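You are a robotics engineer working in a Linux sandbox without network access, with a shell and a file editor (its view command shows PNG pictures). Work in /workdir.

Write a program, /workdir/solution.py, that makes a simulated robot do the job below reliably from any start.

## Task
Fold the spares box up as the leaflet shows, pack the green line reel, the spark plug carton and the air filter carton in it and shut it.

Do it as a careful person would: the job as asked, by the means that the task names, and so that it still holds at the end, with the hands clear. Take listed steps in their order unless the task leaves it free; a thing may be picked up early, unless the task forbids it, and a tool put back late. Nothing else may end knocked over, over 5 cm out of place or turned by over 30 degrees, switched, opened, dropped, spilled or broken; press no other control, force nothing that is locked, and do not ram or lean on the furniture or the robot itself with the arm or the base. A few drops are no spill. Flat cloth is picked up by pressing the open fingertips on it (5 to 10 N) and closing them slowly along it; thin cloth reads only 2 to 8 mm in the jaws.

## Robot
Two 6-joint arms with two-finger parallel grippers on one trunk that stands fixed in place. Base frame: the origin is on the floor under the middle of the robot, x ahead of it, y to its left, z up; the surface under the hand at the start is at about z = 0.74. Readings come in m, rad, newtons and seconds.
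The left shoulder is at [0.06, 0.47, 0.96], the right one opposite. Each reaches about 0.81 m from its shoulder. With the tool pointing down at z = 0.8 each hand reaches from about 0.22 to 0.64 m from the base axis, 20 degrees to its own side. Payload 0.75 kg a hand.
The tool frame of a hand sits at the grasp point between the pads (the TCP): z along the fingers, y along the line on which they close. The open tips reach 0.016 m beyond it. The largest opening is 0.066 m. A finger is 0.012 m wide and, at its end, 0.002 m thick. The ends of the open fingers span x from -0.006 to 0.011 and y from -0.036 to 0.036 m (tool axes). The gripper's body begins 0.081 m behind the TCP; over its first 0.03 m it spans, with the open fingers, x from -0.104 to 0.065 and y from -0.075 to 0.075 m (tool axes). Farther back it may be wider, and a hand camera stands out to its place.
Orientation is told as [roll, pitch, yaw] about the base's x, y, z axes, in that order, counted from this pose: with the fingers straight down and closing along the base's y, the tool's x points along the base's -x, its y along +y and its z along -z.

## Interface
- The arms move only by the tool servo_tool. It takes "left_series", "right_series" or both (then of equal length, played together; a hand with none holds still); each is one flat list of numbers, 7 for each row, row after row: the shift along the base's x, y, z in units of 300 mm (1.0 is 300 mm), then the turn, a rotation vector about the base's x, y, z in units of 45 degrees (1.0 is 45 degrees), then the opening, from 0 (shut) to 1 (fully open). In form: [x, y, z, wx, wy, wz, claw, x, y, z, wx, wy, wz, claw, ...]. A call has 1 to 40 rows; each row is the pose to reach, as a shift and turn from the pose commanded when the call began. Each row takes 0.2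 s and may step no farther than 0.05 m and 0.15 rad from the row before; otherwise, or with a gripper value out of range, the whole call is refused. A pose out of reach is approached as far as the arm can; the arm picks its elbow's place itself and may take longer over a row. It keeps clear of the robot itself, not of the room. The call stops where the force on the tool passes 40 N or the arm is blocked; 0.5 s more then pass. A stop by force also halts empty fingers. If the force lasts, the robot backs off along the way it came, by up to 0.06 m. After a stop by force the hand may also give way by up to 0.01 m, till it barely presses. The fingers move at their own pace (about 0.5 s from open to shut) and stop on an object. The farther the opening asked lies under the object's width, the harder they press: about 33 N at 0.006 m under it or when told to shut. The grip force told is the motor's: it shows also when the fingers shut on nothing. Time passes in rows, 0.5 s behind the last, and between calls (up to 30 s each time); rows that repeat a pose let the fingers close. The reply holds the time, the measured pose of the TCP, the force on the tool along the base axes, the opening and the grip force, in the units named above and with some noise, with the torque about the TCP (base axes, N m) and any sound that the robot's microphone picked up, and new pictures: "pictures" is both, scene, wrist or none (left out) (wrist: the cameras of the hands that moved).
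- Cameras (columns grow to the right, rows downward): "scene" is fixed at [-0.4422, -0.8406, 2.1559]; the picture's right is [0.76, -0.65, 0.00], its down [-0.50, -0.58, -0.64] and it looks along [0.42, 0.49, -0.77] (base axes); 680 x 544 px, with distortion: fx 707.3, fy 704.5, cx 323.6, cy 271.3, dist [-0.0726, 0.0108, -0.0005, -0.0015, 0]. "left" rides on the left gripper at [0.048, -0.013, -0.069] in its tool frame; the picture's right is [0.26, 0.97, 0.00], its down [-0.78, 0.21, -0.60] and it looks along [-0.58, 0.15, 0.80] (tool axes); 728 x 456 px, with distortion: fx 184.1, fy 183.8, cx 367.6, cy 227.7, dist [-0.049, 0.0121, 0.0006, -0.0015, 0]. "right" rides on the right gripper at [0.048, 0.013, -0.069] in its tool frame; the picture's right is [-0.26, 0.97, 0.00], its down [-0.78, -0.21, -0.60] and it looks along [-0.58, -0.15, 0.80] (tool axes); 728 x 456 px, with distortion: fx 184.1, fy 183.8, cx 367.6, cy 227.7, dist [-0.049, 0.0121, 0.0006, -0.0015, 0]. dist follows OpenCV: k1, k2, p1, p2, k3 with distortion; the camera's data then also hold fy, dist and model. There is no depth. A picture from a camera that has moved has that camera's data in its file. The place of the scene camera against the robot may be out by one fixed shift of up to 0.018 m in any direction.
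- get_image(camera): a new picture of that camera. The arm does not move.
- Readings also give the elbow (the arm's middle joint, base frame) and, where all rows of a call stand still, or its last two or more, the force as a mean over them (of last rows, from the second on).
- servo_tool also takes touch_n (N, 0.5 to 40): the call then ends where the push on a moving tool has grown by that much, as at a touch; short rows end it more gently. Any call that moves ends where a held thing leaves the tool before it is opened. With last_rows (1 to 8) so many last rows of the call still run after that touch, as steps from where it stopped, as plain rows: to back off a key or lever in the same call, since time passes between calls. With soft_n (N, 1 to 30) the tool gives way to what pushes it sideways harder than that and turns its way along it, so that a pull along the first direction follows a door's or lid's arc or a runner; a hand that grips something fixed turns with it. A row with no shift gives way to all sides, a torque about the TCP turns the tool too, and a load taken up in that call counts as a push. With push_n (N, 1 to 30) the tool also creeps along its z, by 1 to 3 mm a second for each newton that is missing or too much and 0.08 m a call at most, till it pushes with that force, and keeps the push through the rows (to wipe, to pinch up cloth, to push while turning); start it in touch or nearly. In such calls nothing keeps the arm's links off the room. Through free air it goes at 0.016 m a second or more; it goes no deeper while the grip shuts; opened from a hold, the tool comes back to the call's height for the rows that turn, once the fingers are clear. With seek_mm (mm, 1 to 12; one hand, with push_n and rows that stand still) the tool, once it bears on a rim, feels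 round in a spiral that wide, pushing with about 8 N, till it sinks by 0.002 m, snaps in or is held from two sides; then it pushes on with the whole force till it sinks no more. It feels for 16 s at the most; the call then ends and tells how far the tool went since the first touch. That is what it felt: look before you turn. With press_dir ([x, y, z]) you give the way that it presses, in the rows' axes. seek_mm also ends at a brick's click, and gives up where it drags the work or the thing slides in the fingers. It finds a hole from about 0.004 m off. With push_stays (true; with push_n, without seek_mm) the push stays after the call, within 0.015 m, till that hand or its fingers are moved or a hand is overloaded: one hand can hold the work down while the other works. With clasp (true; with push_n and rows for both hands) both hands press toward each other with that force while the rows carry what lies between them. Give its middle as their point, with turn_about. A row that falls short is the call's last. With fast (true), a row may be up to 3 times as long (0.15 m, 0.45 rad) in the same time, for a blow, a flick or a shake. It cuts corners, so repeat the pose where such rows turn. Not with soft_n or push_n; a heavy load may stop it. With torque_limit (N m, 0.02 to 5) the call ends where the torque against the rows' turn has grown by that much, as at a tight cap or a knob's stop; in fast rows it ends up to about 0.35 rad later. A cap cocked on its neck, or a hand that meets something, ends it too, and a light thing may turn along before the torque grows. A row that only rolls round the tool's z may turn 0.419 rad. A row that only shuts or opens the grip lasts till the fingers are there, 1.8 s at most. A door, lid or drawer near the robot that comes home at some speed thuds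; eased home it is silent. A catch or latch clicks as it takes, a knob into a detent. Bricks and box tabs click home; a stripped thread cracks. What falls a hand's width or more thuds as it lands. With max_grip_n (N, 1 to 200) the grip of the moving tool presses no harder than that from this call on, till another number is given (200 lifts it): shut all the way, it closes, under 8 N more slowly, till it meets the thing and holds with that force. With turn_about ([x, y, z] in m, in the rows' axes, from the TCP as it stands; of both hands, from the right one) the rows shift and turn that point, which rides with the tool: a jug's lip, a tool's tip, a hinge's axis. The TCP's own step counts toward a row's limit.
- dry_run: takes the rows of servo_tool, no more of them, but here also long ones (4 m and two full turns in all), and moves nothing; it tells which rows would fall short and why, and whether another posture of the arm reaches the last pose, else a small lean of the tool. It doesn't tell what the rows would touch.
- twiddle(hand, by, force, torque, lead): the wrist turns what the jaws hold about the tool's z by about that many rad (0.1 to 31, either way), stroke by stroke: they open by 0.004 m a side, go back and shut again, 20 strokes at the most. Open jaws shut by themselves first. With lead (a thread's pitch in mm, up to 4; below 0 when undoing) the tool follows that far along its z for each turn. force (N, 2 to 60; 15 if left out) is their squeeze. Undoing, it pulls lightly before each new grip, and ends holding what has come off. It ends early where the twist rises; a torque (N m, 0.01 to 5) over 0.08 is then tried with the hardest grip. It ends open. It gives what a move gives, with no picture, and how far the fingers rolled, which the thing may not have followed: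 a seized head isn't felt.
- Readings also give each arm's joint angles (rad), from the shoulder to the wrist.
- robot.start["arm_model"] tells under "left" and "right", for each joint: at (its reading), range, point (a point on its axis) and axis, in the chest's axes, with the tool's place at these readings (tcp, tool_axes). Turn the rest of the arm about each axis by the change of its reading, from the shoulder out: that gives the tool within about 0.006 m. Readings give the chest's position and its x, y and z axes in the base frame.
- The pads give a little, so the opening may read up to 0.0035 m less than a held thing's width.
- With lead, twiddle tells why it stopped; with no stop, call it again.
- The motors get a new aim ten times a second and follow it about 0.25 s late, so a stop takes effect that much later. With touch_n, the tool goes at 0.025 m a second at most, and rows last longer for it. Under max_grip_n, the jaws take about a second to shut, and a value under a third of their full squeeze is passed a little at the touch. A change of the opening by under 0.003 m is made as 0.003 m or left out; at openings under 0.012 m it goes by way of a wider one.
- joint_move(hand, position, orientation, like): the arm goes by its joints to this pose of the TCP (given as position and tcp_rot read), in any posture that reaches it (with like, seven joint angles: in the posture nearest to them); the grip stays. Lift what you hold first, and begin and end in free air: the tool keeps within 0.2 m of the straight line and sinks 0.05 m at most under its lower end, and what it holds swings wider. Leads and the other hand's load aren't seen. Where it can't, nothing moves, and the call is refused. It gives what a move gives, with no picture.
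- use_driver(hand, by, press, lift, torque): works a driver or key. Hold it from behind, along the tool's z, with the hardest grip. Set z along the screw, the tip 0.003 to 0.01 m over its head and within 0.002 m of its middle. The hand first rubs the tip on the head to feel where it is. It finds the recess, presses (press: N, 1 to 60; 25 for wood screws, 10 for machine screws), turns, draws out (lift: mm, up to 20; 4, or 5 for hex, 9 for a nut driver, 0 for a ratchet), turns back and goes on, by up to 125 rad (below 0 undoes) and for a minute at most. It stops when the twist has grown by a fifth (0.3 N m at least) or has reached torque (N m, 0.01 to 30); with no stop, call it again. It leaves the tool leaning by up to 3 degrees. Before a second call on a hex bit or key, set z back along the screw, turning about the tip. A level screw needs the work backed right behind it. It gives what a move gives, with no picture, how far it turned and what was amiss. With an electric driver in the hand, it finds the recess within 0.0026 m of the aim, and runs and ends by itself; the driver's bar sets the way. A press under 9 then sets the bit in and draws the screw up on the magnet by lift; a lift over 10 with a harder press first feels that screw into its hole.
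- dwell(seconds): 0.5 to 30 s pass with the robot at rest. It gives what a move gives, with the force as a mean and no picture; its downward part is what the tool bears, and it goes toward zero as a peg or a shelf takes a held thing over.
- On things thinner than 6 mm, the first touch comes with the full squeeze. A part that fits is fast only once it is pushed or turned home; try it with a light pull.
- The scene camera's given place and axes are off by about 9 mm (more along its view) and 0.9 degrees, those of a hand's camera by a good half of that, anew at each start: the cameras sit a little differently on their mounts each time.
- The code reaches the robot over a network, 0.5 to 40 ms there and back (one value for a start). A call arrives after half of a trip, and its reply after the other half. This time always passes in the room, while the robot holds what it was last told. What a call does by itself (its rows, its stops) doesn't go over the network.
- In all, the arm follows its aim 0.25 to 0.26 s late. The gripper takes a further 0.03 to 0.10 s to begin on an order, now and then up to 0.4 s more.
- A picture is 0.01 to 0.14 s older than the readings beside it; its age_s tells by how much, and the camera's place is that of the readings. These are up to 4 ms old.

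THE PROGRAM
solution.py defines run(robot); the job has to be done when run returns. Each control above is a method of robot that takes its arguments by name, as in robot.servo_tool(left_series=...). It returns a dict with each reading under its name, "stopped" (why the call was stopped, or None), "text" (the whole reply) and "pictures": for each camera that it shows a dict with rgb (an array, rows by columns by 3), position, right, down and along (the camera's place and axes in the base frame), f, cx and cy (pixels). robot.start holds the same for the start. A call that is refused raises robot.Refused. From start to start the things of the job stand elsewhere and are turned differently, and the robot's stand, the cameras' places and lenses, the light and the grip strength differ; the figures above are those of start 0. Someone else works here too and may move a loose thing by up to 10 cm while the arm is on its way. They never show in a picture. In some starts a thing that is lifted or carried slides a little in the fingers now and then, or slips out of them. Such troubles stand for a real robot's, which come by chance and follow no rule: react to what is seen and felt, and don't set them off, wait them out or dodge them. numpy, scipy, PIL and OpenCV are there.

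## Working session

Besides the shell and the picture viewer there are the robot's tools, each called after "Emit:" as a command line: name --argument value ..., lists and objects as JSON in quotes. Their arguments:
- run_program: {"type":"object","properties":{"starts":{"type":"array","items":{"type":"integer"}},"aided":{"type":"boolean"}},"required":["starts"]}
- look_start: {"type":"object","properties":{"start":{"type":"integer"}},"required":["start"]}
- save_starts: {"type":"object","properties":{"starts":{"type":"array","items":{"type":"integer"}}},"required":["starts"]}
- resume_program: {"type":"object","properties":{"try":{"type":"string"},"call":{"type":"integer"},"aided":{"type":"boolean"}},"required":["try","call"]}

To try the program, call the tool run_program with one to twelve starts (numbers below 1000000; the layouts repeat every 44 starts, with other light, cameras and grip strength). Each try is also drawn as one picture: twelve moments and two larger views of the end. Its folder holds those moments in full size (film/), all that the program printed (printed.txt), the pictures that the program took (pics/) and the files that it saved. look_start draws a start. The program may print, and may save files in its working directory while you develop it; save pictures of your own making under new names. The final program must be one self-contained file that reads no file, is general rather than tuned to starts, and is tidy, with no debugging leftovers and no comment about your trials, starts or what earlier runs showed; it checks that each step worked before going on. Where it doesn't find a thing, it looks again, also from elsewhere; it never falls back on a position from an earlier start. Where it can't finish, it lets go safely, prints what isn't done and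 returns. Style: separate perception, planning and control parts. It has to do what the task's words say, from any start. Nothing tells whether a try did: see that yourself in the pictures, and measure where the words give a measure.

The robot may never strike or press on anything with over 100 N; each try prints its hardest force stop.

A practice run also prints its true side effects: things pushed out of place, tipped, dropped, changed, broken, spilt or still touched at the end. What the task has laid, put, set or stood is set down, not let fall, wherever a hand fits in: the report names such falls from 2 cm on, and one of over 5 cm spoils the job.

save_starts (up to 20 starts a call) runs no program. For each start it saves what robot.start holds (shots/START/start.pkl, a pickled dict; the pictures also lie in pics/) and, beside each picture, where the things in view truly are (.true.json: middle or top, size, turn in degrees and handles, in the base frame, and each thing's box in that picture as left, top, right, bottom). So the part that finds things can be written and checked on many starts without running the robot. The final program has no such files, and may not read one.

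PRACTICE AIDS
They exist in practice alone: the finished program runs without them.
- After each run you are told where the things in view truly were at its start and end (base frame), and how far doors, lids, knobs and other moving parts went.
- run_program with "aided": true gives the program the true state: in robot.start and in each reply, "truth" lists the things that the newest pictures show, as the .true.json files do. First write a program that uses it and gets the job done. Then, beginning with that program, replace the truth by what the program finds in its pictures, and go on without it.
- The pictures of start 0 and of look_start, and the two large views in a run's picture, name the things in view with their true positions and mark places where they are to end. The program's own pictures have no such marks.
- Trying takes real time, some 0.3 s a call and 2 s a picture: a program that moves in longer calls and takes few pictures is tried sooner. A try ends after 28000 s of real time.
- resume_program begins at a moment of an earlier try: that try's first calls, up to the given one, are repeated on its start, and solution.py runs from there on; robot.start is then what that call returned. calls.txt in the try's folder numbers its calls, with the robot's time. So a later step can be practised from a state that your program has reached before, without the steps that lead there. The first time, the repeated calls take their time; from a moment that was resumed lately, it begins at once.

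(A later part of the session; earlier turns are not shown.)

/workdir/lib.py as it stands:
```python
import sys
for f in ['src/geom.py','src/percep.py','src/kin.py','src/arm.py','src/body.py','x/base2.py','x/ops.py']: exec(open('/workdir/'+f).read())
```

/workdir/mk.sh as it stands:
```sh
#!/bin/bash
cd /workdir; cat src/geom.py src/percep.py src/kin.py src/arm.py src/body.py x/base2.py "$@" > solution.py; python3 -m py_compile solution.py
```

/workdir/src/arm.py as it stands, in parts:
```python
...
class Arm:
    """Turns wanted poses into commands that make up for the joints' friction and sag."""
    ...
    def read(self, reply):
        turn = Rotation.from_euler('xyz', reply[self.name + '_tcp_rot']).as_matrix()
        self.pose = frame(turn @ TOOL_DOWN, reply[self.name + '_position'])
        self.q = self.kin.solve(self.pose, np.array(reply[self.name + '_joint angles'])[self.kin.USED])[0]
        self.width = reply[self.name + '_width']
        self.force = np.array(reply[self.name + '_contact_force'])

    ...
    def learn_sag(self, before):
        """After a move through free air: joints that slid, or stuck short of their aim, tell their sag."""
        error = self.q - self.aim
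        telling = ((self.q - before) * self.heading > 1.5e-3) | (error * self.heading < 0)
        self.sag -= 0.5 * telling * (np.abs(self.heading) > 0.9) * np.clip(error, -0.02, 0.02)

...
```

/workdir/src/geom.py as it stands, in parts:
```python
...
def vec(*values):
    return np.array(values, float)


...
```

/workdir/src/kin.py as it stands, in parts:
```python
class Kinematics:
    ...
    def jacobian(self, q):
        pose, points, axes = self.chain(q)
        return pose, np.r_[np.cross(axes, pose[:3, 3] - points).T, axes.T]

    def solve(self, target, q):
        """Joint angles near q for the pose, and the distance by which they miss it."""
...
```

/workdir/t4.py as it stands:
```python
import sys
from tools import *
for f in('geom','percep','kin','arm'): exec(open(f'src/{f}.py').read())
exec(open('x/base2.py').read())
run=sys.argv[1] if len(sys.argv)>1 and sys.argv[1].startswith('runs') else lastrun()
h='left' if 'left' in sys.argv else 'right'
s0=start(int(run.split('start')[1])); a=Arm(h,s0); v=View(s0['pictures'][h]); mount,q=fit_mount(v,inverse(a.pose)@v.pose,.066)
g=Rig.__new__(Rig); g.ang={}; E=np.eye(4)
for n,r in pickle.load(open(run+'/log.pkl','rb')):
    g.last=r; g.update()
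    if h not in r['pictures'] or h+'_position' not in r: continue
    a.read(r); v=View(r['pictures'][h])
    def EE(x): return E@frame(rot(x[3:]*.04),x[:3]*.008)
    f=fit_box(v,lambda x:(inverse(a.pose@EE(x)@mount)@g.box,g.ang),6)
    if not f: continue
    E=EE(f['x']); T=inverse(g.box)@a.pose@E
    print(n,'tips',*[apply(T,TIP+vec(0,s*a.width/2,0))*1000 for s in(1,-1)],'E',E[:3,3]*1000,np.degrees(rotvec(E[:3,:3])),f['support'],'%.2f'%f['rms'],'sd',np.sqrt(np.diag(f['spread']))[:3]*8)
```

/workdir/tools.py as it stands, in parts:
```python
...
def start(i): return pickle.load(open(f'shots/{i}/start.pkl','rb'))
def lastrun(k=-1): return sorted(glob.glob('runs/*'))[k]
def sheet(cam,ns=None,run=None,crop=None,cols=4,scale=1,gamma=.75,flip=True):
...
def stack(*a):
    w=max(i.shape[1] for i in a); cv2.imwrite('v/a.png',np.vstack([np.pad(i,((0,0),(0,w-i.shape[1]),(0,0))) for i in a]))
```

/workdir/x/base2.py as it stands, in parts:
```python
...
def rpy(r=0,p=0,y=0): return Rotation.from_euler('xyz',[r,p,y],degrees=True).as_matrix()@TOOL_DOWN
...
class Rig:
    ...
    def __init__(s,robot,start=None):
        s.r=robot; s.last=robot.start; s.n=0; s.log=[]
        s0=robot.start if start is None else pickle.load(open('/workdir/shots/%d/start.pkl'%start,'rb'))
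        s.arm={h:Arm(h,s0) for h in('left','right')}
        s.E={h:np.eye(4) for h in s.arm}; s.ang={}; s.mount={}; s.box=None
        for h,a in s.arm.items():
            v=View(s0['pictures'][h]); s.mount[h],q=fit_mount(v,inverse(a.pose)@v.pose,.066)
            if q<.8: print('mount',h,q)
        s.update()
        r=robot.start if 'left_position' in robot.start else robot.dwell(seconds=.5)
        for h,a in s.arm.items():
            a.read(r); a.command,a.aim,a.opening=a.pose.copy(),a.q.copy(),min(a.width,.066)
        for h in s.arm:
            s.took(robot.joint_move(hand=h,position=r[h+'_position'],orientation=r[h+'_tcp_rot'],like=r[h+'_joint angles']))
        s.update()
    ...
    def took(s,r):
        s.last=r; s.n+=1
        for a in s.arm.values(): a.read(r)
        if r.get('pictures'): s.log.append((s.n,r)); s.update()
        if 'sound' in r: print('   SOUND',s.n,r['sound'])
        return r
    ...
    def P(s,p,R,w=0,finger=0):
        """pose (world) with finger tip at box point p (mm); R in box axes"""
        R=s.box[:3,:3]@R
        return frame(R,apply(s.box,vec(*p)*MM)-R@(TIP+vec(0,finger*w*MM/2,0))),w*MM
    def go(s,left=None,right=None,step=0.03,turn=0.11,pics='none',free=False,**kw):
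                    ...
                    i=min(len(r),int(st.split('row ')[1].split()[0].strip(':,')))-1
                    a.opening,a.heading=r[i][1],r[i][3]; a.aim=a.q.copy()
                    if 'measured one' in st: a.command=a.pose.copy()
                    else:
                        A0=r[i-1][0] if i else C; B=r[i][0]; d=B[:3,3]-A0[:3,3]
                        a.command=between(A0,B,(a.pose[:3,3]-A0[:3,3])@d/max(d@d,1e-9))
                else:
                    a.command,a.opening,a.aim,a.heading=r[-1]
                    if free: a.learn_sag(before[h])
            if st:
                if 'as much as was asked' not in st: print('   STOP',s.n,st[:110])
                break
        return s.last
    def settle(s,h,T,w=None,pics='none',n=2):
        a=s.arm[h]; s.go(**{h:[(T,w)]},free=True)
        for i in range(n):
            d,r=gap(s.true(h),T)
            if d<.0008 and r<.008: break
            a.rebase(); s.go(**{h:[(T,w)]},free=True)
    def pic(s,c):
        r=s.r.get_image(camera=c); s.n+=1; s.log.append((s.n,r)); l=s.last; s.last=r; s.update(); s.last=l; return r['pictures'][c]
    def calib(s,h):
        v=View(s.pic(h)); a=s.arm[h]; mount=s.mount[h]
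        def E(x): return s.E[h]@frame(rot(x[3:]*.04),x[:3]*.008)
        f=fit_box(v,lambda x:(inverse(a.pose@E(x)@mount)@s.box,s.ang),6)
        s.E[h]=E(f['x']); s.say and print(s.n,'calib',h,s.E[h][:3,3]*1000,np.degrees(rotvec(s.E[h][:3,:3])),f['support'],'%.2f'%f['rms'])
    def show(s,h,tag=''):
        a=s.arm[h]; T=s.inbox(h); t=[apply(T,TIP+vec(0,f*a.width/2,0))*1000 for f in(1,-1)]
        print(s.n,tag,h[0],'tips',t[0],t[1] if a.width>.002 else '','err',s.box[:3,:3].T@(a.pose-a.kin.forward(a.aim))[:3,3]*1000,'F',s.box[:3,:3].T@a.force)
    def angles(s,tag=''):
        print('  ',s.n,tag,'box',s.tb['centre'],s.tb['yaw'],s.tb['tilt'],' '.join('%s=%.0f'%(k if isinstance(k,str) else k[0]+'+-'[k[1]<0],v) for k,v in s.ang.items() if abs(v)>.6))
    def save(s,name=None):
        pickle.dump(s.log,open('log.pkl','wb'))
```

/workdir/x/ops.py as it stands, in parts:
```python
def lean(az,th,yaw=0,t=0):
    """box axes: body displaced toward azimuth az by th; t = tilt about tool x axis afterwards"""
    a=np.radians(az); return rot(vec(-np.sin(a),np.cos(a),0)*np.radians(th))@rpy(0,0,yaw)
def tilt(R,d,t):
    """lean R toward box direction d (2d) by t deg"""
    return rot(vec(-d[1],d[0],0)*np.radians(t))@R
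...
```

Emit:
resume_program --try "021_start8" --call 19 --aided true

```text
start 8: the program ran to its end; ended at 81 s after 48 calls; force stops 0; side effects: none; picture: runs/025_start8/film.png
truly, at the start (base frame, m): spares box middle [0.425, -0.163, 0.741], turned -169.0 degrees; green line reel middle [0.348, 0.196, 0.749], turned -109.0 degrees; spares box inside top [0.425, -0.165, 0.743], turned -169.0 degrees; spark plug carton middle [0.446, 0.175, 0.749], turned -116.0 degrees; air filter carton middle [0.539, 0.202, 0.748], turned -74.0 degrees; spares box inner wall middle [0.397, -0.02, 0.741], turned to 0.0 degrees (shut 90.0, open 0.0); spares box right side middle [0.323, -0.183, 0.741], turned to 0.0 degrees (shut 90.0, open 0.0); spares box right front ear middle [0.304, -0.088, 0.741], turned to -0.0 degrees (shut 90.0, open 0.0); spares box wall top middle [0.402, -0.045, 0.741], turned to -0.0 degrees (shut 90.0, open 0.0); spares box front wall middle [0.407, -0.071, 0.741], turned to -0.0 degrees (shut 90.0, open 0.0); spares box right back ear middle [0.341, -0.275, 0.741], turned to 0.0 degrees (shut 90.0, open 0.0); spares box left front ear middle [0.509, -0.048, 0.741], turned to -0.0 degrees (shut 90.0, open 0.0); spares box back wall middle [0.443, -0.256, 0.741], turned to -0.0 degrees (shut 90.0, open 0.0); spares box left side middle [0.527, -0.143, 0.741], turned to 0.0 degrees (shut 90.0, open 0.0); spares box right lid wing middle [0.369, -0.364, 0.741], turned to 0.0 degrees (shut 90.0, open 0.0); spares box left back ear middle [0.545, -0.235, 0.741], turned to 0.0 degrees (shut 90.0, open 0.0)
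truly, at the end (base frame, m): spares box middle [0.403, -0.11, 0.742], turned 179.0 degrees; green line reel middle [0.348, 0.196, 0.749], turned -109.0 degrees; spares box inside top [0.403, -0.112, 0.743], turned 179.0 degrees; spark plug carton middle [0.446, 0.175, 0.749], turned -116.0 degrees; air filter carton middle [0.539, 0.202, 0.748], turned -74.0 degrees; spares box left side middle [0.508, -0.112, 0.742], turned to 0.5 degrees (shut 90.0, open 0.0); spares box left back ear middle [0.506, -0.205, 0.742], turned to 0.0 degrees (shut 90.0, open 0.0); spares box left front ear middle [0.509, -0.015, 0.742], turned to 0.0 degrees (shut 90.0, open 0.0); spares box front wall middle [0.404, -0.016, 0.742], turned to 0.0 degrees (shut 90.0, open 0.0); spares box back wall middle [0.402, -0.205, 0.742], turned to -0.0 degrees (shut 90.0, open 0.0); spares box wall top middle [0.405, 0.01, 0.742], turned to 0.1 degrees (shut 90.0, open 0.0); spares box inner wall middle [0.405, 0.035, 0.742], turned to -0.0 degrees (shut 90.0, open 0.0); spares box left lid wing middle [0.495, -0.298, 0.742], turned to 0.1 degrees (shut 90.0, open 0.0); spares box right side middle [0.299, -0.109, 0.742], turned to 0.0 degrees (shut 90.0, open 0.0); spares box lid middle [0.401, -0.294, 0.742], turned to -0.0 degrees (shut 90.0, open 0.0); spares box right back ear middle [0.298, -0.203, 0.742], turned to 0.0 degrees (shut 90.0, open 0.0)
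truly, parts that move: spares box inner wall turns from 90 (shut) to 0 (open) degrees: 0 at the start, 0 to 0 on the way, -0 at the end; spares box right side turns from 90 (shut) to 0 (open) degrees: 0 at the start, 0 to 0 on the way, 0 at the end; spares box right front ear turns from 90 (shut) to 0 (open) degrees: -0 at the start, -0 to -0 on the way, 0 at the end; spares box wall top turns from 90 (shut) to 0 (open) degrees: -0 at the start, -0 to 0.1 on the way, 0.1 at the end; spares box front wall turns from 90 (shut) to 0 (open) degrees: -0 at the start, -0 to -0 on the way, 0 at the end; spares box right back ear turns from 90 (shut) to 0 (open) degrees: 0 at the start, 0 to 0 on the way, 0 at the end; spares box left front ear turns from 90 (shut) to 0 (open) degrees: -0 at the start, -0 to -0 on the way, 0 at the end; spares box back wall turns from 90 (shut) to 0 (open) degrees: -0 at the start, -0 to -0 on the way, -0 at the end
   (-4, 3, -7) F20: w53.2 a1.4 F11 | w36.5 a1.3 F4 | w0.0 a1.3 F1 |
   14  box [0.369, -0.12, 0.742] -178.0 0 side+=1
   (-4, 6, -16) F19: w57.6 a5.6 F13 | w45.4 a0.0 F9 | w9.1 a0.0 F6 |
   23  box [0.385, -0.116, 0.742] -179.0 0 
   (-4, 3, -16) F23: w54.7 a4.5 F14 | w40.7 a0.9 F11 | w4.0 a0.9 F10 |
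   32  box [0.397, -0.112, 0.741] 180.0 0 side+=1
   (-4, 1.5, -16) F21: w61.0 a0.9 F13 | w52.6 a0.9 F10 | w36.3 a0.9 F10 |
   39  box [0.402, -0.111, 0.741] 180.0 0 side+=1
   (-6, 2, -12) F16: w40.9 a0.5 F10 | w24.1 a0.5 F8 | w0.0 a0.5 F3 |
   48  box [0.403, -0.11, 0.742] 179.0 0
```

```bash
cd /workdir; cat > x/e9.py <<'E'
def run(robot):
    g=Rig(robot,8); h='right'; a=g.arm[h]
    g.go(left=[g.P((0,280,160),lean(100,20,-80),66)])
    g.go(right=[g.P((60,-60,90),rpy(0,0,90),66)],pics='wrist'); g.calib(h)
    d=vec(-1,0); R0=rpy(0,0,90); f=1; R=lambda t: tilt(R0,d,t); I=vec(127,0)+d*62
    for t0,N,D,B in ((-4,6,-8,8),(-4,10,-8,0),(-4,10,-10,8),(-4,6,-10,16),(-4,14,-12,14)):
        g.settle(h,*g.P((*I,14),R(t0),66,f)); J=I+d*B
        z=D+max(0,-t0-2.4)*1.15
        g.go(right=[g.P((*I,z),R(t0),66,f)],step=.004); b=g.box; out=['%s F%.0f %.0f:'%((t0,N,D,B),*a.force[::2])]
        def rec(): out.append('w%.1f a%.1f F%.0f %.0f |'%(a.width*1000,g.ang['side',1],*a.force[::2])); g.box=b
        a.opening=0
        g.go(right=[(g.P((*I,z),R(t0),61,f)[0],0)]*2+[(g.P((*J,D),R(t),60,f)[0],0) for t in np.linspace(t0,0,4)[1:]],max_grip_n=N,pics='wrist'); rec()
        g.go(right=[(g.P((*J,D),R(t),a.width*1000,f)[0],0) for t in (3,6)],pics='wrist'); rec()
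        g.took(robot.dwell(seconds=2)); g.pic(h); rec()
        print('  ',*out)
        w=a.width*1000; a.opening=a.width
        g.go(right=[(g.P((*I,15),R(6),w,f)[0],.066),g.P((*I,20),R(0),66,f)],max_grip_n=200,pics='wrist'); g.angles()
    g.save()
E
./mk.sh x/ops.py x/e9.py
```

```text
(no output)
```

Emit:
resume_program --try "021_start8" --call 19 --aided true

```text
start 8: the program ran to its end; ended at 79 s after 48 calls; force stops 0; side effects: none; picture: runs/026_start8/film.png
truly, at the start (base frame, m): spares box middle [0.425, -0.163, 0.741], turned -169.0 degrees; green line reel middle [0.348, 0.196, 0.749], turned -109.0 degrees; spares box inside top [0.425, -0.165, 0.743], turned -169.0 degrees; spark plug carton middle [0.446, 0.175, 0.749], turned -116.0 degrees; air filter carton middle [0.539, 0.202, 0.748], turned -74.0 degrees; spares box inner wall middle [0.397, -0.02, 0.741], turned to 0.0 degrees (shut 90.0, open 0.0); spares box right side middle [0.323, -0.183, 0.741], turned to 0.0 degrees (shut 90.0, open 0.0); spares box right front ear middle [0.304, -0.088, 0.741], turned to -0.0 degrees (shut 90.0, open 0.0); spares box wall top middle [0.402, -0.045, 0.741], turned to -0.0 degrees (shut 90.0, open 0.0); spares box front wall middle [0.407, -0.071, 0.741], turned to -0.0 degrees (shut 90.0, open 0.0); spares box right back ear middle [0.341, -0.275, 0.741], turned to 0.0 degrees (shut 90.0, open 0.0); spares box left front ear middle [0.509, -0.048, 0.741], turned to -0.0 degrees (shut 90.0, open 0.0); spares box back wall middle [0.443, -0.256, 0.741], turned to -0.0 degrees (shut 90.0, open 0.0); spares box left side middle [0.527, -0.143, 0.741], turned to 0.0 degrees (shut 90.0, open 0.0); spares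 box right lid wing middle [0.369, -0.364, 0.741], turned to 0.0 degrees (shut 90.0, open 0.0); spares box left back ear middle [0.545, -0.235, 0.741], turned to 0.0 degrees (shut 90.0, open 0.0)
truly, at the end (base frame, m): spares box middle [0.265, -0.128, 0.742], turned -175.0 degrees; green line reel middle [0.348, 0.196, 0.749], turned -109.0 degrees; spares box inside top [0.265, -0.13, 0.743], turned -175.0 degrees; spark plug carton middle [0.446, 0.175, 0.749], turned -116.0 degrees; air filter carton middle [0.539, 0.202, 0.748], turned -74.0 degrees; spares box left side middle [0.369, -0.119, 0.742], turned to 0.1 degrees (shut 90.0, open 0.0); spares box left front ear middle [0.36, -0.022, 0.742], turned to 0.0 degrees (shut 90.0, open 0.0); spares box left back ear middle [0.377, -0.212, 0.742], turned to 0.1 degrees (shut 90.0, open 0.0); spares box front wall middle [0.257, -0.034, 0.742], turned to -0.0 degrees (shut 90.0, open 0.0); spares box back wall middle [0.273, -0.222, 0.742], turned to 0.0 degrees (shut 90.0, open 0.0); spares box wall top middle [0.255, -0.008, 0.742], turned to 0.1 degrees (shut 90.0, open 0.0); spares box left lid wing middle [0.375, -0.305, 0.742], turned to 0.1 degrees (shut 90.0, open 0.0); spares box inner wall middle [0.252, 0.017, 0.742], turned to -0.0 degrees (shut 90.0, open 0.0); spares box lid middle [0.281, -0.31, 0.741], turned to -0.0 degrees (shut 90.0, open 0.0); spares box right side middle [0.161, -0.137, 0.742], turned to 0.0 degrees (shut 90.0, open 0.0); spares box right front ear middle [0.153, -0.041, 0.742], turned to -0.0 degrees (shut 90.0, open 0.0)
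truly, parts that move: spares box inner wall turns from 90 (shut) to 0 (open) degrees: 0 at the start, 0 to 0 on the way, -0 at the end; spares box right side turns from 90 (shut) to 0 (open) degrees: 0 at the start, 0 to 0 on the way, 0 at the end; spares box right front ear turns from 90 (shut) to 0 (open) degrees: -0 at the start, -0 to -0 on the way, -0 at the end; spares box wall top turns from 90 (shut) to 0 (open) degrees: -0 at the start, -0 to 0.1 on the way, 0.1 at the end; spares box front wall turns from 90 (shut) to 0 (open) degrees: -0 at the start, -0 to 0.1 on the way, -0 at the end; spares box right back ear turns from 90 (shut) to 0 (open) degrees: 0 at the start, 0 to 0 on the way, 0 at the end; spares box left front ear turns from 90 (shut) to 0 (open) degrees: -0 at the start, -0 to 0.1 on the way, 0 at the end; spares box back wall turns from 90 (shut) to 0 (open) degrees: -0 at the start, -0 to -0 on the way, 0 at the end
   (-4, 6, -8, 8) F-9 17: w55.1 a5.5 F6 8 | w40.1 a0.0 F2 9 | w0.0 a0.0 F-0 1 |
   14  box [0.353, -0.121, 0.742] -178.0 0 
   (-4, 10, -8, 0) F-7 15: w53.2 a4.5 F4 8 | w38.6 a0.0 F3 3 | w0.0 a0.0 F0 1 |
   23  box [0.336, -0.122, 0.742] -176.0 0 
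   (-4, 10, -10, 8) F-13 18: w47.9 a5.1 F7 9 | w20.1 a0.6 F2 3 | w0.2 a0.5 F-1 2 |
   32  box [0.314, -0.123, 0.742] -177.0 0 
   (-4, 6, -10, 16) F-10 20: w52.4 a5.3 F6 8 | w33.6 a0.3 F1 3 | w0.0 a0.3 F-0 1 |
   41  box [0.293, -0.122, 0.741] -176.0 0 
   (-4, 14, -12, 14) F-9 24: w45.4 a4.8 F5 11 | w20.3 a0.0 F2 9 | w0.0 a0.0 F-1 6 |
   48  box [0.265, -0.128, 0.742] -175.0 0
```

```bash
cd /workdir; python3 t4.py | head -9; python3 -c "
from tools import *
import pickle
print([n for n,r in pickle.load(open('runs/015_start8/log.pkl','rb'))])
stack(sheet('right',[10,19,37,11],cols=4,crop=(290,220,490,330),scale=2.2),sheet('right',None,run='runs/015_start8',cols=4,crop=(200,220,400,330),scale=2.2))"; cat runs/015_start8/printed.txt | cut -c1-170
```

```text
4 tips [ 24.5 -57.7  83.9] [ 90.4 -58.   85.1] E [-4.7 -0.1 -0.2] [1.6 0.7 0. ] 157 0.43 sd [0.4 0.7 0.4]
10 tips [70.1 -6.   4.7] [125.2  -7.    6.1] E [ 0.3  1.8 -2. ] [1.9 0.8 0.2] 84 0.48 sd [1.3 0.9 1.9]
11 tips [70.4 -6.1  4.5] [110.1  -6.6   9.8] E [-0.6  2.1 -2.6] [2.1 0.4 0.3] 67 0.28 sd [2.  1.4 3.1]
14 tips [81.4 -8.  21.9] [147.1 -10.3  22.6] E [ 1.3  1.4 -2.4] [2.  1.  0.8] 92 0.30 sd [1.3 0.5 1.9]
19 tips [71.  -7.2  6.4] [124.2  -8.8   7.4] E [-0.2  2.2 -3.7] [2.  1.2 0.1] 81 0.35 sd [1.8 0.9 2. ]
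20 tips [75.7 -6.1  5.8] [113.9  -6.9  10.7] E [-1.3  2.5 -3.7] [ 2.   0.9 -0.2] 69 0.34 sd [2.  1.2 3.1]
23 tips [82.  -8.1 23.2] [147.4 -10.8  23.7] E [-1.2  1.  -2.7] [2.  1.1 0.1] 90 0.29 sd [1.3 0.5 2. ]
28 tips [77.2 -2.6  5. ] [125.1  -3.3   6.5] E [-2.3  1.3 -2.1] [ 1.7  1.1 -0.3] 77 0.51 sd [1.8 0.9 2.1]
29 tips [79.7 -4.   5.2] [99.7 -4.2  7.8] E [-1.1  3.  -3.2] [ 2.2  0.6 -0. ] 54 0.32 sd [2.4 1.4 3.1]
[4, 8, 10, 11, 12, 13, 14, 15, 16, 17, 18, 19, 20, 21, 22]
4 calib right [-2.8 -0.4 -1. ] [ 1.2  0.3 -0.6] 139 0.32
8 calib right [-4.   0.9 -0.6] [ 1.2 -0.1 -1. ] 124 0.35
9  r tips [-131.8   -0.1    7.8] [-66.1  -0.2  13.3] err [ 0.2 -0.1 -0.3] F [-0.3 -0.7 -1.9]
10 down r tips [-129.6    0.9   -0.1] [-63.9   0.7   6. ] err [2.3 0.7 5.1] F [-6.2 -3.7 13.1]
11 tilt-4 r tips [-129.8    1.3   -0. ] [-69.3   1.7   3.5] err [-5.4  1.6  4.5] F [-12.2  -7.   19.6]
      grip 3.9 0.0606 side 0.0 [0.425, -0.163, 0.741]
12 tilt-3 r tips [-130.1    1.4    0.1] [-73.    2.    2.2] err [-4.7  1.8  4.6] F [-8.6 -5.1 17.9]
      grip 4.1 0.0572 side 0.0 [0.425, -0.163, 0.741]
13 tilt-2 r tips [-126.6    2.8    0.4] [-74.1   3.1   2.3] err [-0.   2.5  4.6] F [-5.9 -2.5 10. ]
      grip 5.9 0.0526 side 0.4 [0.427, -0.163, 0.741]
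14 tilt-1 r tips [-126.7    3.     1. ] [-74.1   3.3   2.5] err [2.1 2.6 4.5] F [-4.8 -2.7  9.7]
      grip 6.3 0.0526 side 1.0 [0.427, -0.163, 0.741]
15 tilt0 r tips [-126.4    2.9    1.6] [-73.9   3.2   2.5] err [2.3 2.6 4.4] F [-5.2 -2.7  8.9]
      grip 6.5 0.0526 side 1.7 [0.427, -0.163, 0.741]
16 tilt2 r tips [-126.8    3.7    4.1] [-74.4   4.    2.9] err [1.8 3.3 4.9] F [-5.2 -2.9 11.3]
      grip 5.6 0.0524 side 4.3 [0.427, -0.163, 0.741]
17 tilt5 r tips [-126.6    4.     7.1] [-74.3   4.4   3.4] err [1.9 3.6 5.3] F [-4.8 -2.2  9.3]
      grip 5.1 0.0524 side 7.6 [0.427, -0.163, 0.741]
18 tilt10 r tips [-125.5    4.9   12.5] [-74.1   5.4   4.1] err [2.3 4.7 6.1] F [-6.6 -2.1 11.8]
      grip 5.1 0.0521 side 13.6 [0.427, -0.163, 0.741]
19 tilt15 r tips [-124.4    5.3   17.7] [-74.1   5.9   5. ] err [2.6 5.  6.9] F [-4.7 -1.4 13.1]
      grip 3.9 0.0519 side 18.3 [0.427, -0.163, 0.741]
20 tilt20 r tips [-105.4    4.5   16.4] [-74.4   4.7   5.9] err [6.2 4.  4.7] F [ 0.1 -0.   4.7]
      grip 0.1 0.0327 side 2.5 [0.422, -0.164, 0.741]
   21  box [0.426, -0.163, 0.741] -169.0 0 side-=2
   22  box [0.427, -0.164, 0.742] -168.0 0 side-=2
```

View /workdir/v/a.png

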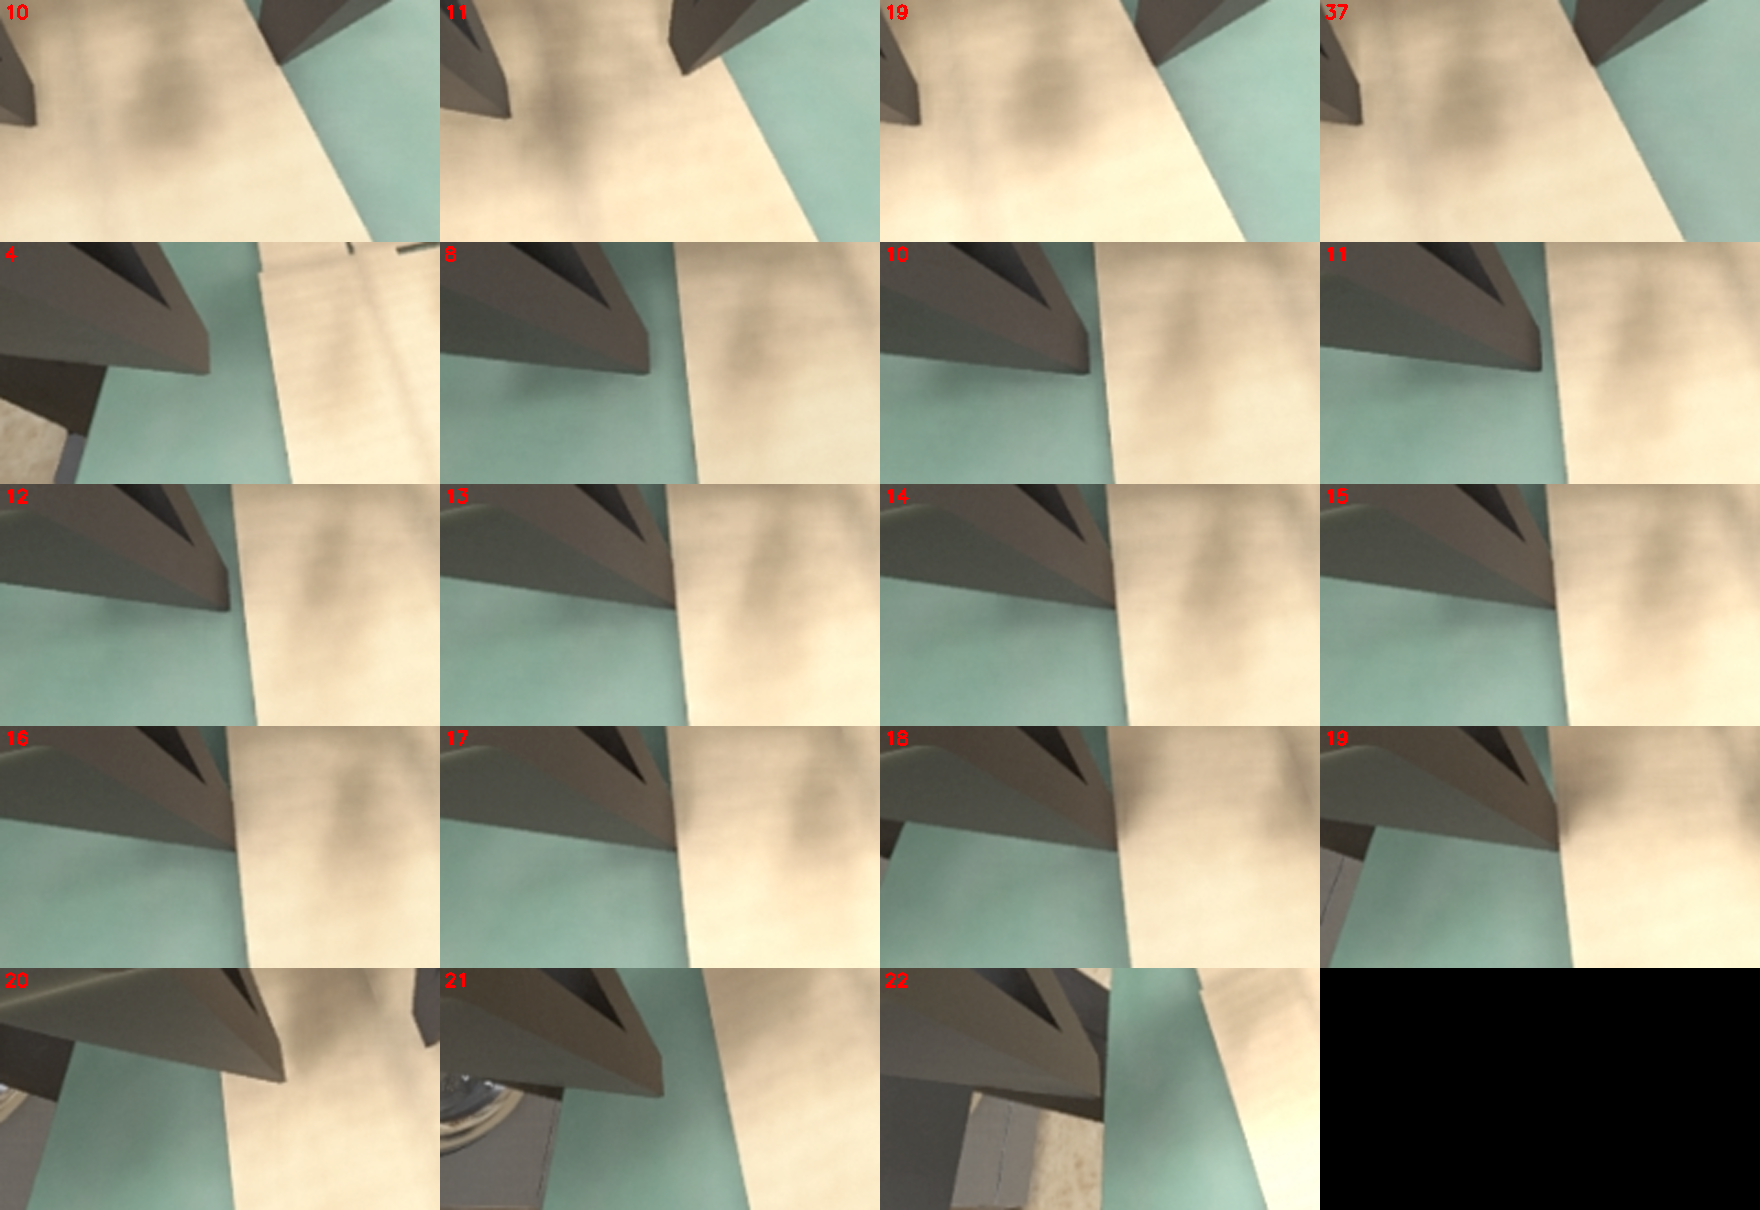

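```bash
cd /workdir; cat > x/e9.py <<'E'
def run(robot):
    g=Rig(robot,8); h='right'; a=g.arm[h]
    g.go(left=[g.P((0,280,160),lean(100,20,-80),66)])
    g.go(right=[g.P((60,-60,90),rpy(0,0,90),66)],pics='wrist'); g.calib(h)
    d=vec(-1,0); R0=rpy(0,0,90); f=1; R=lambda t: tilt(R0,d,t); I=vec(127,0)+d*62
    for t0,N,D in ((-4,6,-12),):
        g.settle(h,*g.P((*I,14),R(t0),66,f))
        g.go(right=[g.P((*I,D+2),R(t0),66,f)],step=.004); b=g.box
        a.opening=0
        for t in (-4,-4,-3,-2,-1,0,0,2,4,7,10,15,20):
            g.go(right=[(g.P((*I,D),R(t),60,f)[0],0)],max_grip_n=N,pics='wrist'); g.box=b
            g.show(h,'t%d w%.1f G%.1f a%.1f %s'%(t,a.width*1000,g.last['right_grasp_force'],g.ang['side',1],g.tb['centre']))
            if a.width<.03: break
    g.save()
E
./mk.sh x/ops.py x/e9.py
```

```text
(no output)
```

Emit:
resume_program --try "021_start8" --call 19 --aided true

```text
start 8: the program ran to its end; ended at 42 s after 21 calls; force stops 0; side effects: none; picture: runs/027_start8/film.png
truly, at the start (base frame, m): spares box middle [0.425, -0.163, 0.741], turned -169.0 degrees; green line reel middle [0.348, 0.196, 0.749], turned -109.0 degrees; spares box inside top [0.425, -0.165, 0.743], turned -169.0 degrees; spark plug carton middle [0.446, 0.175, 0.749], turned -116.0 degrees; air filter carton middle [0.539, 0.202, 0.748], turned -74.0 degrees; spares box inner wall middle [0.397, -0.02, 0.741], turned to 0.0 degrees (shut 90.0, open 0.0); spares box right side middle [0.323, -0.183, 0.741], turned to 0.0 degrees (shut 90.0, open 0.0); spares box right front ear middle [0.304, -0.088, 0.741], turned to -0.0 degrees (shut 90.0, open 0.0); spares box wall top middle [0.402, -0.045, 0.741], turned to -0.0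 degrees (shut 90.0, open 0.0); spares box front wall middle [0.407, -0.071, 0.741], turned to -0.0 degrees (shut 90.0, open 0.0); spares box right back ear middle [0.341, -0.275, 0.741], turned to 0.0 degrees (shut 90.0, open 0.0); spares box left front ear middle [0.509, -0.048, 0.741], turned to -0.0 degrees (shut 90.0, open 0.0); spares box back wall middle [0.443, -0.256, 0.741], turned to -0.0 degrees (shut 90.0, open 0.0); spares box left side middle [0.527, -0.143, 0.741], turned to 0.0 degrees (shut 90.0, open 0.0); spares box right lid wing middle [0.369, -0.364, 0.741], turned to 0.0 degrees (shut 90.0, open 0.0); spares box left back ear middle [0.545, -0.235, 0.741], turned to 0.0 degrees (shut 90.0, open 0.0)
truly, at the end (base frame, m): spares box middle [0.381, -0.113, 0.742], turned -179.0 degrees; green line reel middle [0.348, 0.196, 0.749], turned -109.0 degrees; spares box inside top [0.381, -0.114, 0.743], turned -179.0 degrees; spark plug carton middle [0.446, 0.175, 0.749], turned -116.0 degrees; air filter carton middle [0.539, 0.202, 0.748], turned -74.0 degrees; spares box left side middle [0.485, -0.11, 0.742], turned to 0.0 degrees (shut 90.0, open 0.0); spares box left back ear middle [0.487, -0.204, 0.742], turned to 0.0 degrees (shut 90.0, open 0.0); spares box left front ear middle [0.483, -0.013, 0.742], turned to 0.0 degrees (shut 90.0, open 0.0); spares box front wall middle [0.379, -0.018, 0.742], turned to 0.0 degrees (shut 90.0, open 0.0); spares box back wall middle [0.383, -0.207, 0.741], turned to -0.0 degrees (shut 90.0, open 0.0); spares box wall top middle [0.378, 0.008, 0.742], turned to 0.1 degrees (shut 90.0, open 0.0); spares box inner wall middle [0.377, 0.033, 0.742], turned to 0.0 degrees (shut 90.0, open 0.0); spares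 box right side middle [0.277, -0.115, 0.742], turned to 0.0 degrees (shut 90.0, open 0.0); spares box left lid wing middle [0.48, -0.296, 0.742], turned to 0.1 degrees (shut 90.0, open 0.0); spares box lid middle [0.386, -0.296, 0.742], turned to 0.0 degrees (shut 90.0, open 0.0); spares box right back ear middle [0.28, -0.209, 0.742], turned to 0.0 degrees (shut 90.0, open 0.0)
truly, parts that move: spares box inner wall turns from 90 (shut) to 0 (open) degrees: 0 at the start, 0 to 0 on the way, 0 at the end; spares box right side turns from 90 (shut) to 0 (open) degrees: 0 at the start, 0 to 0 on the way, 0 at the end; spares box right front ear turns from 90 (shut) to 0 (open) degrees: -0 at the start, -0 to -0 on the way, 0 at the end; spares box wall top turns from 90 (shut) to 0 (open) degrees: -0 at the start, -0 to 0.1 on the way, 0.1 at the end; spares box front wall turns from 90 (shut) to 0 (open) degrees: -0 at the start, -0 to -0 on the way, 0 at the end; spares box right back ear turns from 90 (shut) to 0 (open) degrees: 0 at the start, 0 to 0 on the way, 0 at the end; spares box left front ear turns from 90 (shut) to 0 (open) degrees: -0 at the start, -0 to -0 on the way, 0 at the end; spares box back wall turns from 90 (shut) to 0 (open) degrees: -0 at the start, -0 to -0 on the way, -0 at the end
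10 t-4 w54.5 G7.2 a0.2 [0.372, -0.118, 0.741] r tips [74.3 -0.7  3.8] [128.7  -1.    0.9] err [ 6.3 -1.  16.4] F [-0.4 -2.5 11.2]
11 t-4 w54.5 G7.6 a0.2 [0.372, -0.118, 0.741] r tips [74.3 -0.7  3.8] [128.7  -1.    0.9] err [ 6.3 -1.  16.4] F [-0.1 -2.  11. ]
12 t-3 w54.5 G7.2 a1.2 [0.372, -0.118, 0.741] r tips [74.3 -0.6  3.8] [128.8  -1.    1.5] err [ 6.4 -1.  16.2] F [ 1.3 -0.4 12.3]
13 t-2 w54.5 G7.7 a2.0 [0.372, -0.117, 0.741] r tips [74.5 -0.4  3.6] [129.   -0.8   2. ] err [ 6.7 -0.8 15.9] F [ 0.6 -1.2 12.5]
14 t-1 w54.5 G6.9 a3.6 [0.372, -0.117, 0.741] r tips [74.4 -0.4  3.6] [128.9  -0.8   3.3] err [ 6.4 -0.8 15.9] F [ 2.  -1.4 12.8]
15 t0 w54.3 G6.7 a4.7 [0.372, -0.117, 0.741] r tips [74.6 -0.4  3.5] [128.9  -0.8   4. ] err [ 6.6 -0.8 15.7] F [ 0.7 -1.5 12.3]
16 t0 w54.3 G6.2 a4.8 [0.372, -0.117, 0.741] r tips [74.6 -0.4  3.5] [128.9  -0.8   4. ] err [ 6.6 -0.8 15.7] F [ 1.6 -1.5 12.3]
17 t2 w54.3 G6.9 a7.2 [0.372, -0.117, 0.741] r tips [74.8 -0.6  3.2] [129.   -1.1   5.6] err [ 6.8 -1.  15.4] F [ 1.7 -0.4 11. ]
18 t4 w54.1 G6.5 a9.9 [0.372, -0.117, 0.741] r tips [74.7 -0.9  2.7] [128.6  -1.4   7.2] err [ 6.6 -1.2 14.9] F [ 1.8 -0.6 11.4]
19 t7 w54.1 G5.9 a12.8 [0.372, -0.117, 0.741] r tips [75.  -1.2  2.7] [128.7  -1.8   9.8] err [ 6.9 -1.6 14.6] F [ 1.6 -0.8 10.8]
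20 t10 w40.3 G0.1 a0.0 [0.377, -0.114, 0.741] r tips [80.2  1.8  2.5] [119.8   1.4  10.4] err [ 5.1  1.4 13.1] F [ 1.1 -0.7  2.2]
21 t15 w22.0 G0.1 a0.0 [0.381, -0.113, 0.742] r tips [86.2  2.3  2. ] [107.4   2.3   8. ] err [2.6 2.2 9.2] F [ 2.8 -0.7  2.3]
```

```bash
cd /workdir
python3 - <<'E'
s=open('/workdir/x/base2.py').read()
s=s.replace("s.r=robot; s.last=robot.start; s.n=0; s.log=[]","s.r=robot; s.last=robot.start; s.n=0; s.log=[]; s.data=[]")
s=s.replace("""                    if free: a.learn_sag(before[h])
""","""                    if free: a.learn_sag(before[h])
                    s.data.append((s.n,h,a.command.copy(),a.q.copy(),a.force.copy(),np.array(s.last[h+'_ft_torque']),a.heading.copy(),a.aim.copy()))
""")
s=s.replace("pickle.dump(s.log,open('log.pkl','wb'))","pickle.dump(s.log,open('log.pkl','wb')); pickle.dump(s.data,open('data.pkl','wb'))")
open('/workdir/x/base2.py','w').write(s)
E
cat > x/e10.py <<'E'
def run(robot):
    g=Rig(robot,8); rng=np.random.default_rng(0)
    g.go(left=[g.P((0,280,160),lean(100,20,-80),66)])
    for h,pts,R in (('right',((50,0),(-50,0),(0,-180)),rpy(0,0,90)),('left',((0,40),),lean(100,30,-80))):
        if h=='left': g.go(right=[g.P((0,-250,150),rpy(0,0,0),66)])
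        for p in pts:
            g.go(**{h:[g.P((*p,80),R,0)]},pics='wrist',free=True); g.calib(h)
            g.go(**{h:[g.P((*p,10),R,0)]},pics='wrist',free=True); b=g.box
            for o in ((0,0,-3),(0,0,-8),(0,0,-13),(-5,0,-13),(0,-5,-13),(5,0,-13),(0,5,-13),(0,0,-18),(0,0,-8),(0,0,10)):
                g.go(**{h:[g.P(vec(*p,0)+o,R,0)]},step=.004,pics='wrist'); g.box=b
            g.go(**{h:[g.P((*p,60),R,0)]},pics='wrist',free=True)
    g.save()
E
./mk.sh x/ops.py x/e10.py
```

```text
(no output)
```

Emit:
resume_program --try "021_start8" --call 19 --aided true

```text
start 8: the program ran to its end; ended at 86 s after 60 calls; force stops 1, the hardest at 48 N; side effects: none; picture: runs/028_start8/film.png
truly, at the start (base frame, m): spares box middle [0.425, -0.163, 0.741], turned -169.0 degrees; green line reel middle [0.348, 0.196, 0.749], turned -109.0 degrees; spares box inside top [0.425, -0.165, 0.743], turned -169.0 degrees; spark plug carton middle [0.446, 0.175, 0.749], turned -116.0 degrees; air filter carton middle [0.539, 0.202, 0.748], turned -74.0 degrees; spares box inner wall middle [0.397, -0.02, 0.741], turned to 0.0 degrees (shut 90.0, open 0.0); spares box right side middle [0.323, -0.183, 0.741], turned to 0.0 degrees (shut 90.0, open 0.0); spares box right front ear middle [0.304, -0.088, 0.741], turned to -0.0 degrees (shut 90.0, open 0.0); spares box wall top middle [0.402, -0.045, 0.741], turned to -0.0 degrees (shut 90.0, open 0.0); spares box front wall middle [0.407, -0.071, 0.741], turned to -0.0 degrees (shut 90.0, open 0.0); spares box right back ear middle [0.341, -0.275, 0.741], turned to 0.0 degrees (shut 90.0, open 0.0); spares box left front ear middle [0.509, -0.048, 0.741], turned to -0.0 degrees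 (shut 90.0, open 0.0); spares box back wall middle [0.443, -0.256, 0.741], turned to -0.0 degrees (shut 90.0, open 0.0); spares box left side middle [0.527, -0.143, 0.741], turned to 0.0 degrees (shut 90.0, open 0.0); spares box right lid wing middle [0.369, -0.364, 0.741], turned to 0.0 degrees (shut 90.0, open 0.0); spares box left back ear middle [0.545, -0.235, 0.741], turned to 0.0 degrees (shut 90.0, open 0.0)
truly, at the end (base frame, m): spares box middle [0.38, -0.112, 0.742], turned -179.0 degrees; green line reel middle [0.348, 0.196, 0.749], turned -109.0 degrees; spares box inside top [0.38, -0.114, 0.743], turned -179.0 degrees; spark plug carton middle [0.446, 0.175, 0.749], turned -116.0 degrees; air filter carton middle [0.539, 0.202, 0.748], turned -74.0 degrees; spares box front wall middle [0.377, -0.018, 0.742], turned to 0.0 degrees (shut 90.0, open 0.0); spares box wall top middle [0.377, 0.008, 0.742], turned to 0.1 degrees (shut 90.0, open 0.0); spares box inner wall middle [0.376, 0.033, 0.742], turned to -0.0 degrees (shut 90.0, open 0.0); spares box left side middle [0.484, -0.11, 0.742], turned to 0.0 degrees (shut 90.0, open 0.0); spares box left front ear middle [0.481, -0.013, 0.742], turned to 0.0 degrees (shut 90.0, open 0.0); spares box right side middle [0.276, -0.115, 0.742], turned to 0.0 degrees (shut 90.0, open 0.0); spares box right front ear middle [0.273, -0.018, 0.742], turned to 0.0 degrees (shut 90.0, open 0.0); spares box back wall middle [0.382, -0.207, 0.742], turned to -0.0 degrees (shut 90.0, open 0.0); spares box lid flap middle [0.387, -0.38, 0.742], turned to 0.1 degrees (shut 90.0, open 0.0); spares box lid middle [0.384, -0.296, 0.742], turned to 0.0 degrees (shut 90.0, open 0.0); spares box left back ear middle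 [0.486, -0.203, 0.742], turned to 0.1 degrees (shut 90.0, open 0.0)
truly, parts that move: spares box inner wall turns from 90 (shut) to 0 (open) degrees: 0 at the start, 0 to 0 on the way, -0 at the end; spares box right side turns from 90 (shut) to 0 (open) degrees: 0 at the start, 0 to 0 on the way, 0 at the end; spares box right front ear turns from 90 (shut) to 0 (open) degrees: -0 at the start, -0 to -0 on the way, 0 at the end; spares box wall top turns from 90 (shut) to 0 (open) degrees: -0 at the start, -0 to 0.1 on the way, 0.1 at the end; spares box front wall turns from 90 (shut) to 0 (open) degrees: -0 at the start, -0 to -0 on the way, 0 at the end; spares box right back ear turns from 90 (shut) to 0 (open) degrees: 0 at the start, 0 to 0.1 on the way, 0.1 at the end; spares box left front ear turns from 90 (shut) to 0 (open) degrees: -0 at the start, -0 to -0 on the way, 0 at the end; spares box back wall turns from 90 (shut) to 0 (open) degrees: -0 at the start, -0 to -0 on the way, -0 at the end
   STOP 37 stopped in row 2 (right hand): the force on the tool passed its limit at 48 N (the readings are from after the
```

```bash
cd /workdir; cat > t10.py <<'E'
from tools import *
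exec(open('lib.py').read())
run=lastrun(); s0=start(8); A={h:Arm(h,s0) for h in('left','right')}
D=pickle.load(open(run+'/data.pkl','rb')); X=[];Y=[]
for n,h,C,q,F,M,hd,aim in D:
    k=A[h].kin; qc,_=k.solve(C,q); P,J=k.jacobian(q); tau=J.T@np.r_[F,M]
    X.append(qc-q); Y.append(tau)
    if h=='right' and n<20 or h=='left': print(n,h[0],(qc-q)*1000,np.round(tau*10),'F',F,'hd',hd.round().astype(int))
X=np.array(X);Y=np.array(Y)
for j in range(6):
    c,res,_,_=np.linalg.lstsq(np.c_[X[:,j],np.ones(len(X))],Y[:,j],rcond=None); print(j,np.round(c,3).tolist(),np.sqrt(res/len(X)).round(3).tolist())
E
python3 t10.py
```

```text
3 l [  0.2 -30.9 -10.3  -2.8   4.1   1.8] [ 3.  8.  4.  0. -1. -0.] F [ 0.1 -1.  -2.1] hd [-1 -1  0 -1  1 -1]
4 r [  2.3  -9.2 -16.8   0.9   0.9 -14. ] [-0.  3. 14.  1.  9.  0.] F [-3.5 -3.4  0.6] hd [ 1  1 -1 -1  1 -1]
6 r [-5.  -9.3 -0.5 -1.3 -1.9 -2.7] [  0. -10.  -8.   0.  -2.   0.] F [0.9 1.  1.5] hd [-1  1  1  1 -1 -1]
7 r [ -4.3   2.   -1.   -2.9 -14.4  -0. ] [  0. -38.  -4.   0.  12.   0.] F [-3.8 -3.7  9.9] hd [-1  1  1  1 -1 -1]
8 r [ -3.7  12.4  -4.4  -4.6 -22.3   1.4] [  0. -69.  -7.   1.  21.   0.] F [-7.  -6.7 17.8] hd [-1  1  1  1 -1 -1]
9 r [ -3.6  15.8   3.7  -3.  -31.6   0.6] [  0. -91. -18.   0.  22.   1.] F [-6.6 -6.3 22.3] hd [-1  1  0  1 -1 -1]
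10 r [10.3 -2.3  5.3  5.7 -4.8  2.2] [ -8. -59. -35.  -4.  -3.  -1.] F [ 2.9  0.2 11.2] hd [ 1 -1  1  1 -1  1]
11 r [-12.6   2.7  -3.7   1.3   1.1 -14. ] [  7. -58. -28.   3.   1.   1.] F [-1.3  1.  11.8] hd [-1 -1  0  1 -1 -1]
12 r [ -9.   17.2  -8.4  -1.7 -17.6  -2.3] [  5. -70.  -6.   1.  22.   1.] F [-8.5 -6.7 18.2] hd [-1  1 -1  1  1  0]
13 r [ 12.3  13.   -1.3   2.3 -19.4  11. ] [ -8. -69. -16.  -4.  15.  -1.] F [-3.3 -5.8 16.6] hd [1 1 0 1 0 1]
14 r [ -4.7  24.9   8.3   2.7 -16.8  -8.9] [   2. -111.  -44.    0.   10.    1.] F [-2.9 -2.3 23.9] hd [-1  1  1  1 -1 -1]
15 r [ -5.2 -11.8   4.    3.   12.5  -8.4] [ -0. -40. -40.  -0. -15.   0.] F [5.1 5.  5. ] hd [-1 -1  1  1  1 -1]
16 r [ -4.7 -38.6  -5.1   1.    2.5  -5. ] [ 1.  4. -9.  1. -9.  0.] F [ 2.8  3.1 -2.5] hd [-1 -1  1  1  1  0]
17 r [ -2.4 -36.9 -18.   -2.9   5.2   4.1] [-2.  8.  4. -1. -1. -1.] F [ 0.4 -0.2 -1.8] hd [-1 -1 -1  0  1  0]
18 r [  2.  -30.5  -2.4   4.7   0.8   5.2] [ -1.   3. -13.  -1. -10.  -1.] F [ 3.4  4.  -2. ] hd [ 1 -1  1  1 -1  1]
47 l [  7.6 -13.  -20.   -9.4  -5.9  10.5] [ 4.  5. 18. -1. 12. -0.] F [-4.1  5.7  0.6] hd [ 1  1 -1 -1  1  1]
49 l [  9.9 -15.6 -13.   -9.1 -11.6   3.2] [-1.  5. 14. -1.  8.  0.] F [-2.5  4.4  0.9] hd [ 1  1 -1  1 -1 -1]
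50 l [ 8.9 -3.8 -5.5 -9.8 -7.1  6.7] [  2. -35.  -3.   1.   7.  -0.] F [-4.   6.5  8.1] hd [ 1  1 -1  1 -1 -1]
51 l [  9.5   0.5   0.9 -11.9 -11.7   7.6] [ -3. -59. -14.   1.   5.   0.] F [-4.   7.7 12.3] hd [ 1  1 -1  1 -1 -1]
52 l [  8.7   8.2   1.2 -11.4  -9.5   1.3] [  4. -79. -23.   3.   4.   0.] F [-5.2  7.8 15.7] hd [ 1  1 -1  1 -1 -1]
53 l [ 13.6 -13.   13.9 -15.4   8.9  16.9] [-14. -61. -51.   2. -20.  -0.] F [ 5.7 -5.3  7.3] hd [ 1 -1  1  1 -1  1]
54 l [  1.7   9.4  -3.4 -22.6   1.8  20.8] [ -2. -77. -21.   2.   4.  -0.] F [-5.   9.2 15.3] hd [-1  1 -1 -1  1  1]
55 l [-11.2 -14.2  16.4 -11.1   7.4  -3.2] [  4. -58. -46.   5. -16.   1.] F [ 2.5 -5.8  7.1] hd [-1 -1  1  1  0 -1]
56 l [  2.3 -14.3  15.9 -21.4   7.4  15.4] [ -6. -55. -49.   3. -19.  -0.] F [ 5.1 -6.7  6. ] hd [ 1 -1  1  1 -1 -1]
57 l [  7.7  15.6  -0.6 -20.9   3.6  16.7] [ -4. -91. -27.   2.   3.  -0.] F [-5.   9.8 17.8] hd [ 1  1 -1 -1  1  1]
58 l [  6.6 -20.7  16.5 -14.9   3.5  14.5] [  1. -47. -39.   3. -15.  -0.] F [ 2.7 -4.9  5.5] hd [ 1 -1  1 -1  1  1]
59 l [  6.9 -42.7   7.2 -14.3  -4.6  17.7] [ -6. -11. -22.   0. -13.  -0.] F [ 4.5 -5.6 -0.7] hd [ 1 -1  1 -1  1  1]
60 l [  6.  -49.5 -12.2  -5.4   2.1   8.1] [-4. 15.  9. -2.  2. -0.] F [ 0.5  0.4 -2.5] hd [ 1 -1 -1 -1  1  1]
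0 [-37.91, -0.097] [0.309]
1 [-149.21, -4.561] [2.031]
2 [-171.118, -1.51] [0.804]
3 [-13.669, -0.043] [0.177]
4 [-95.872, -0.245] [0.755]
5 [-4.247, 0.017] [0.053]
```

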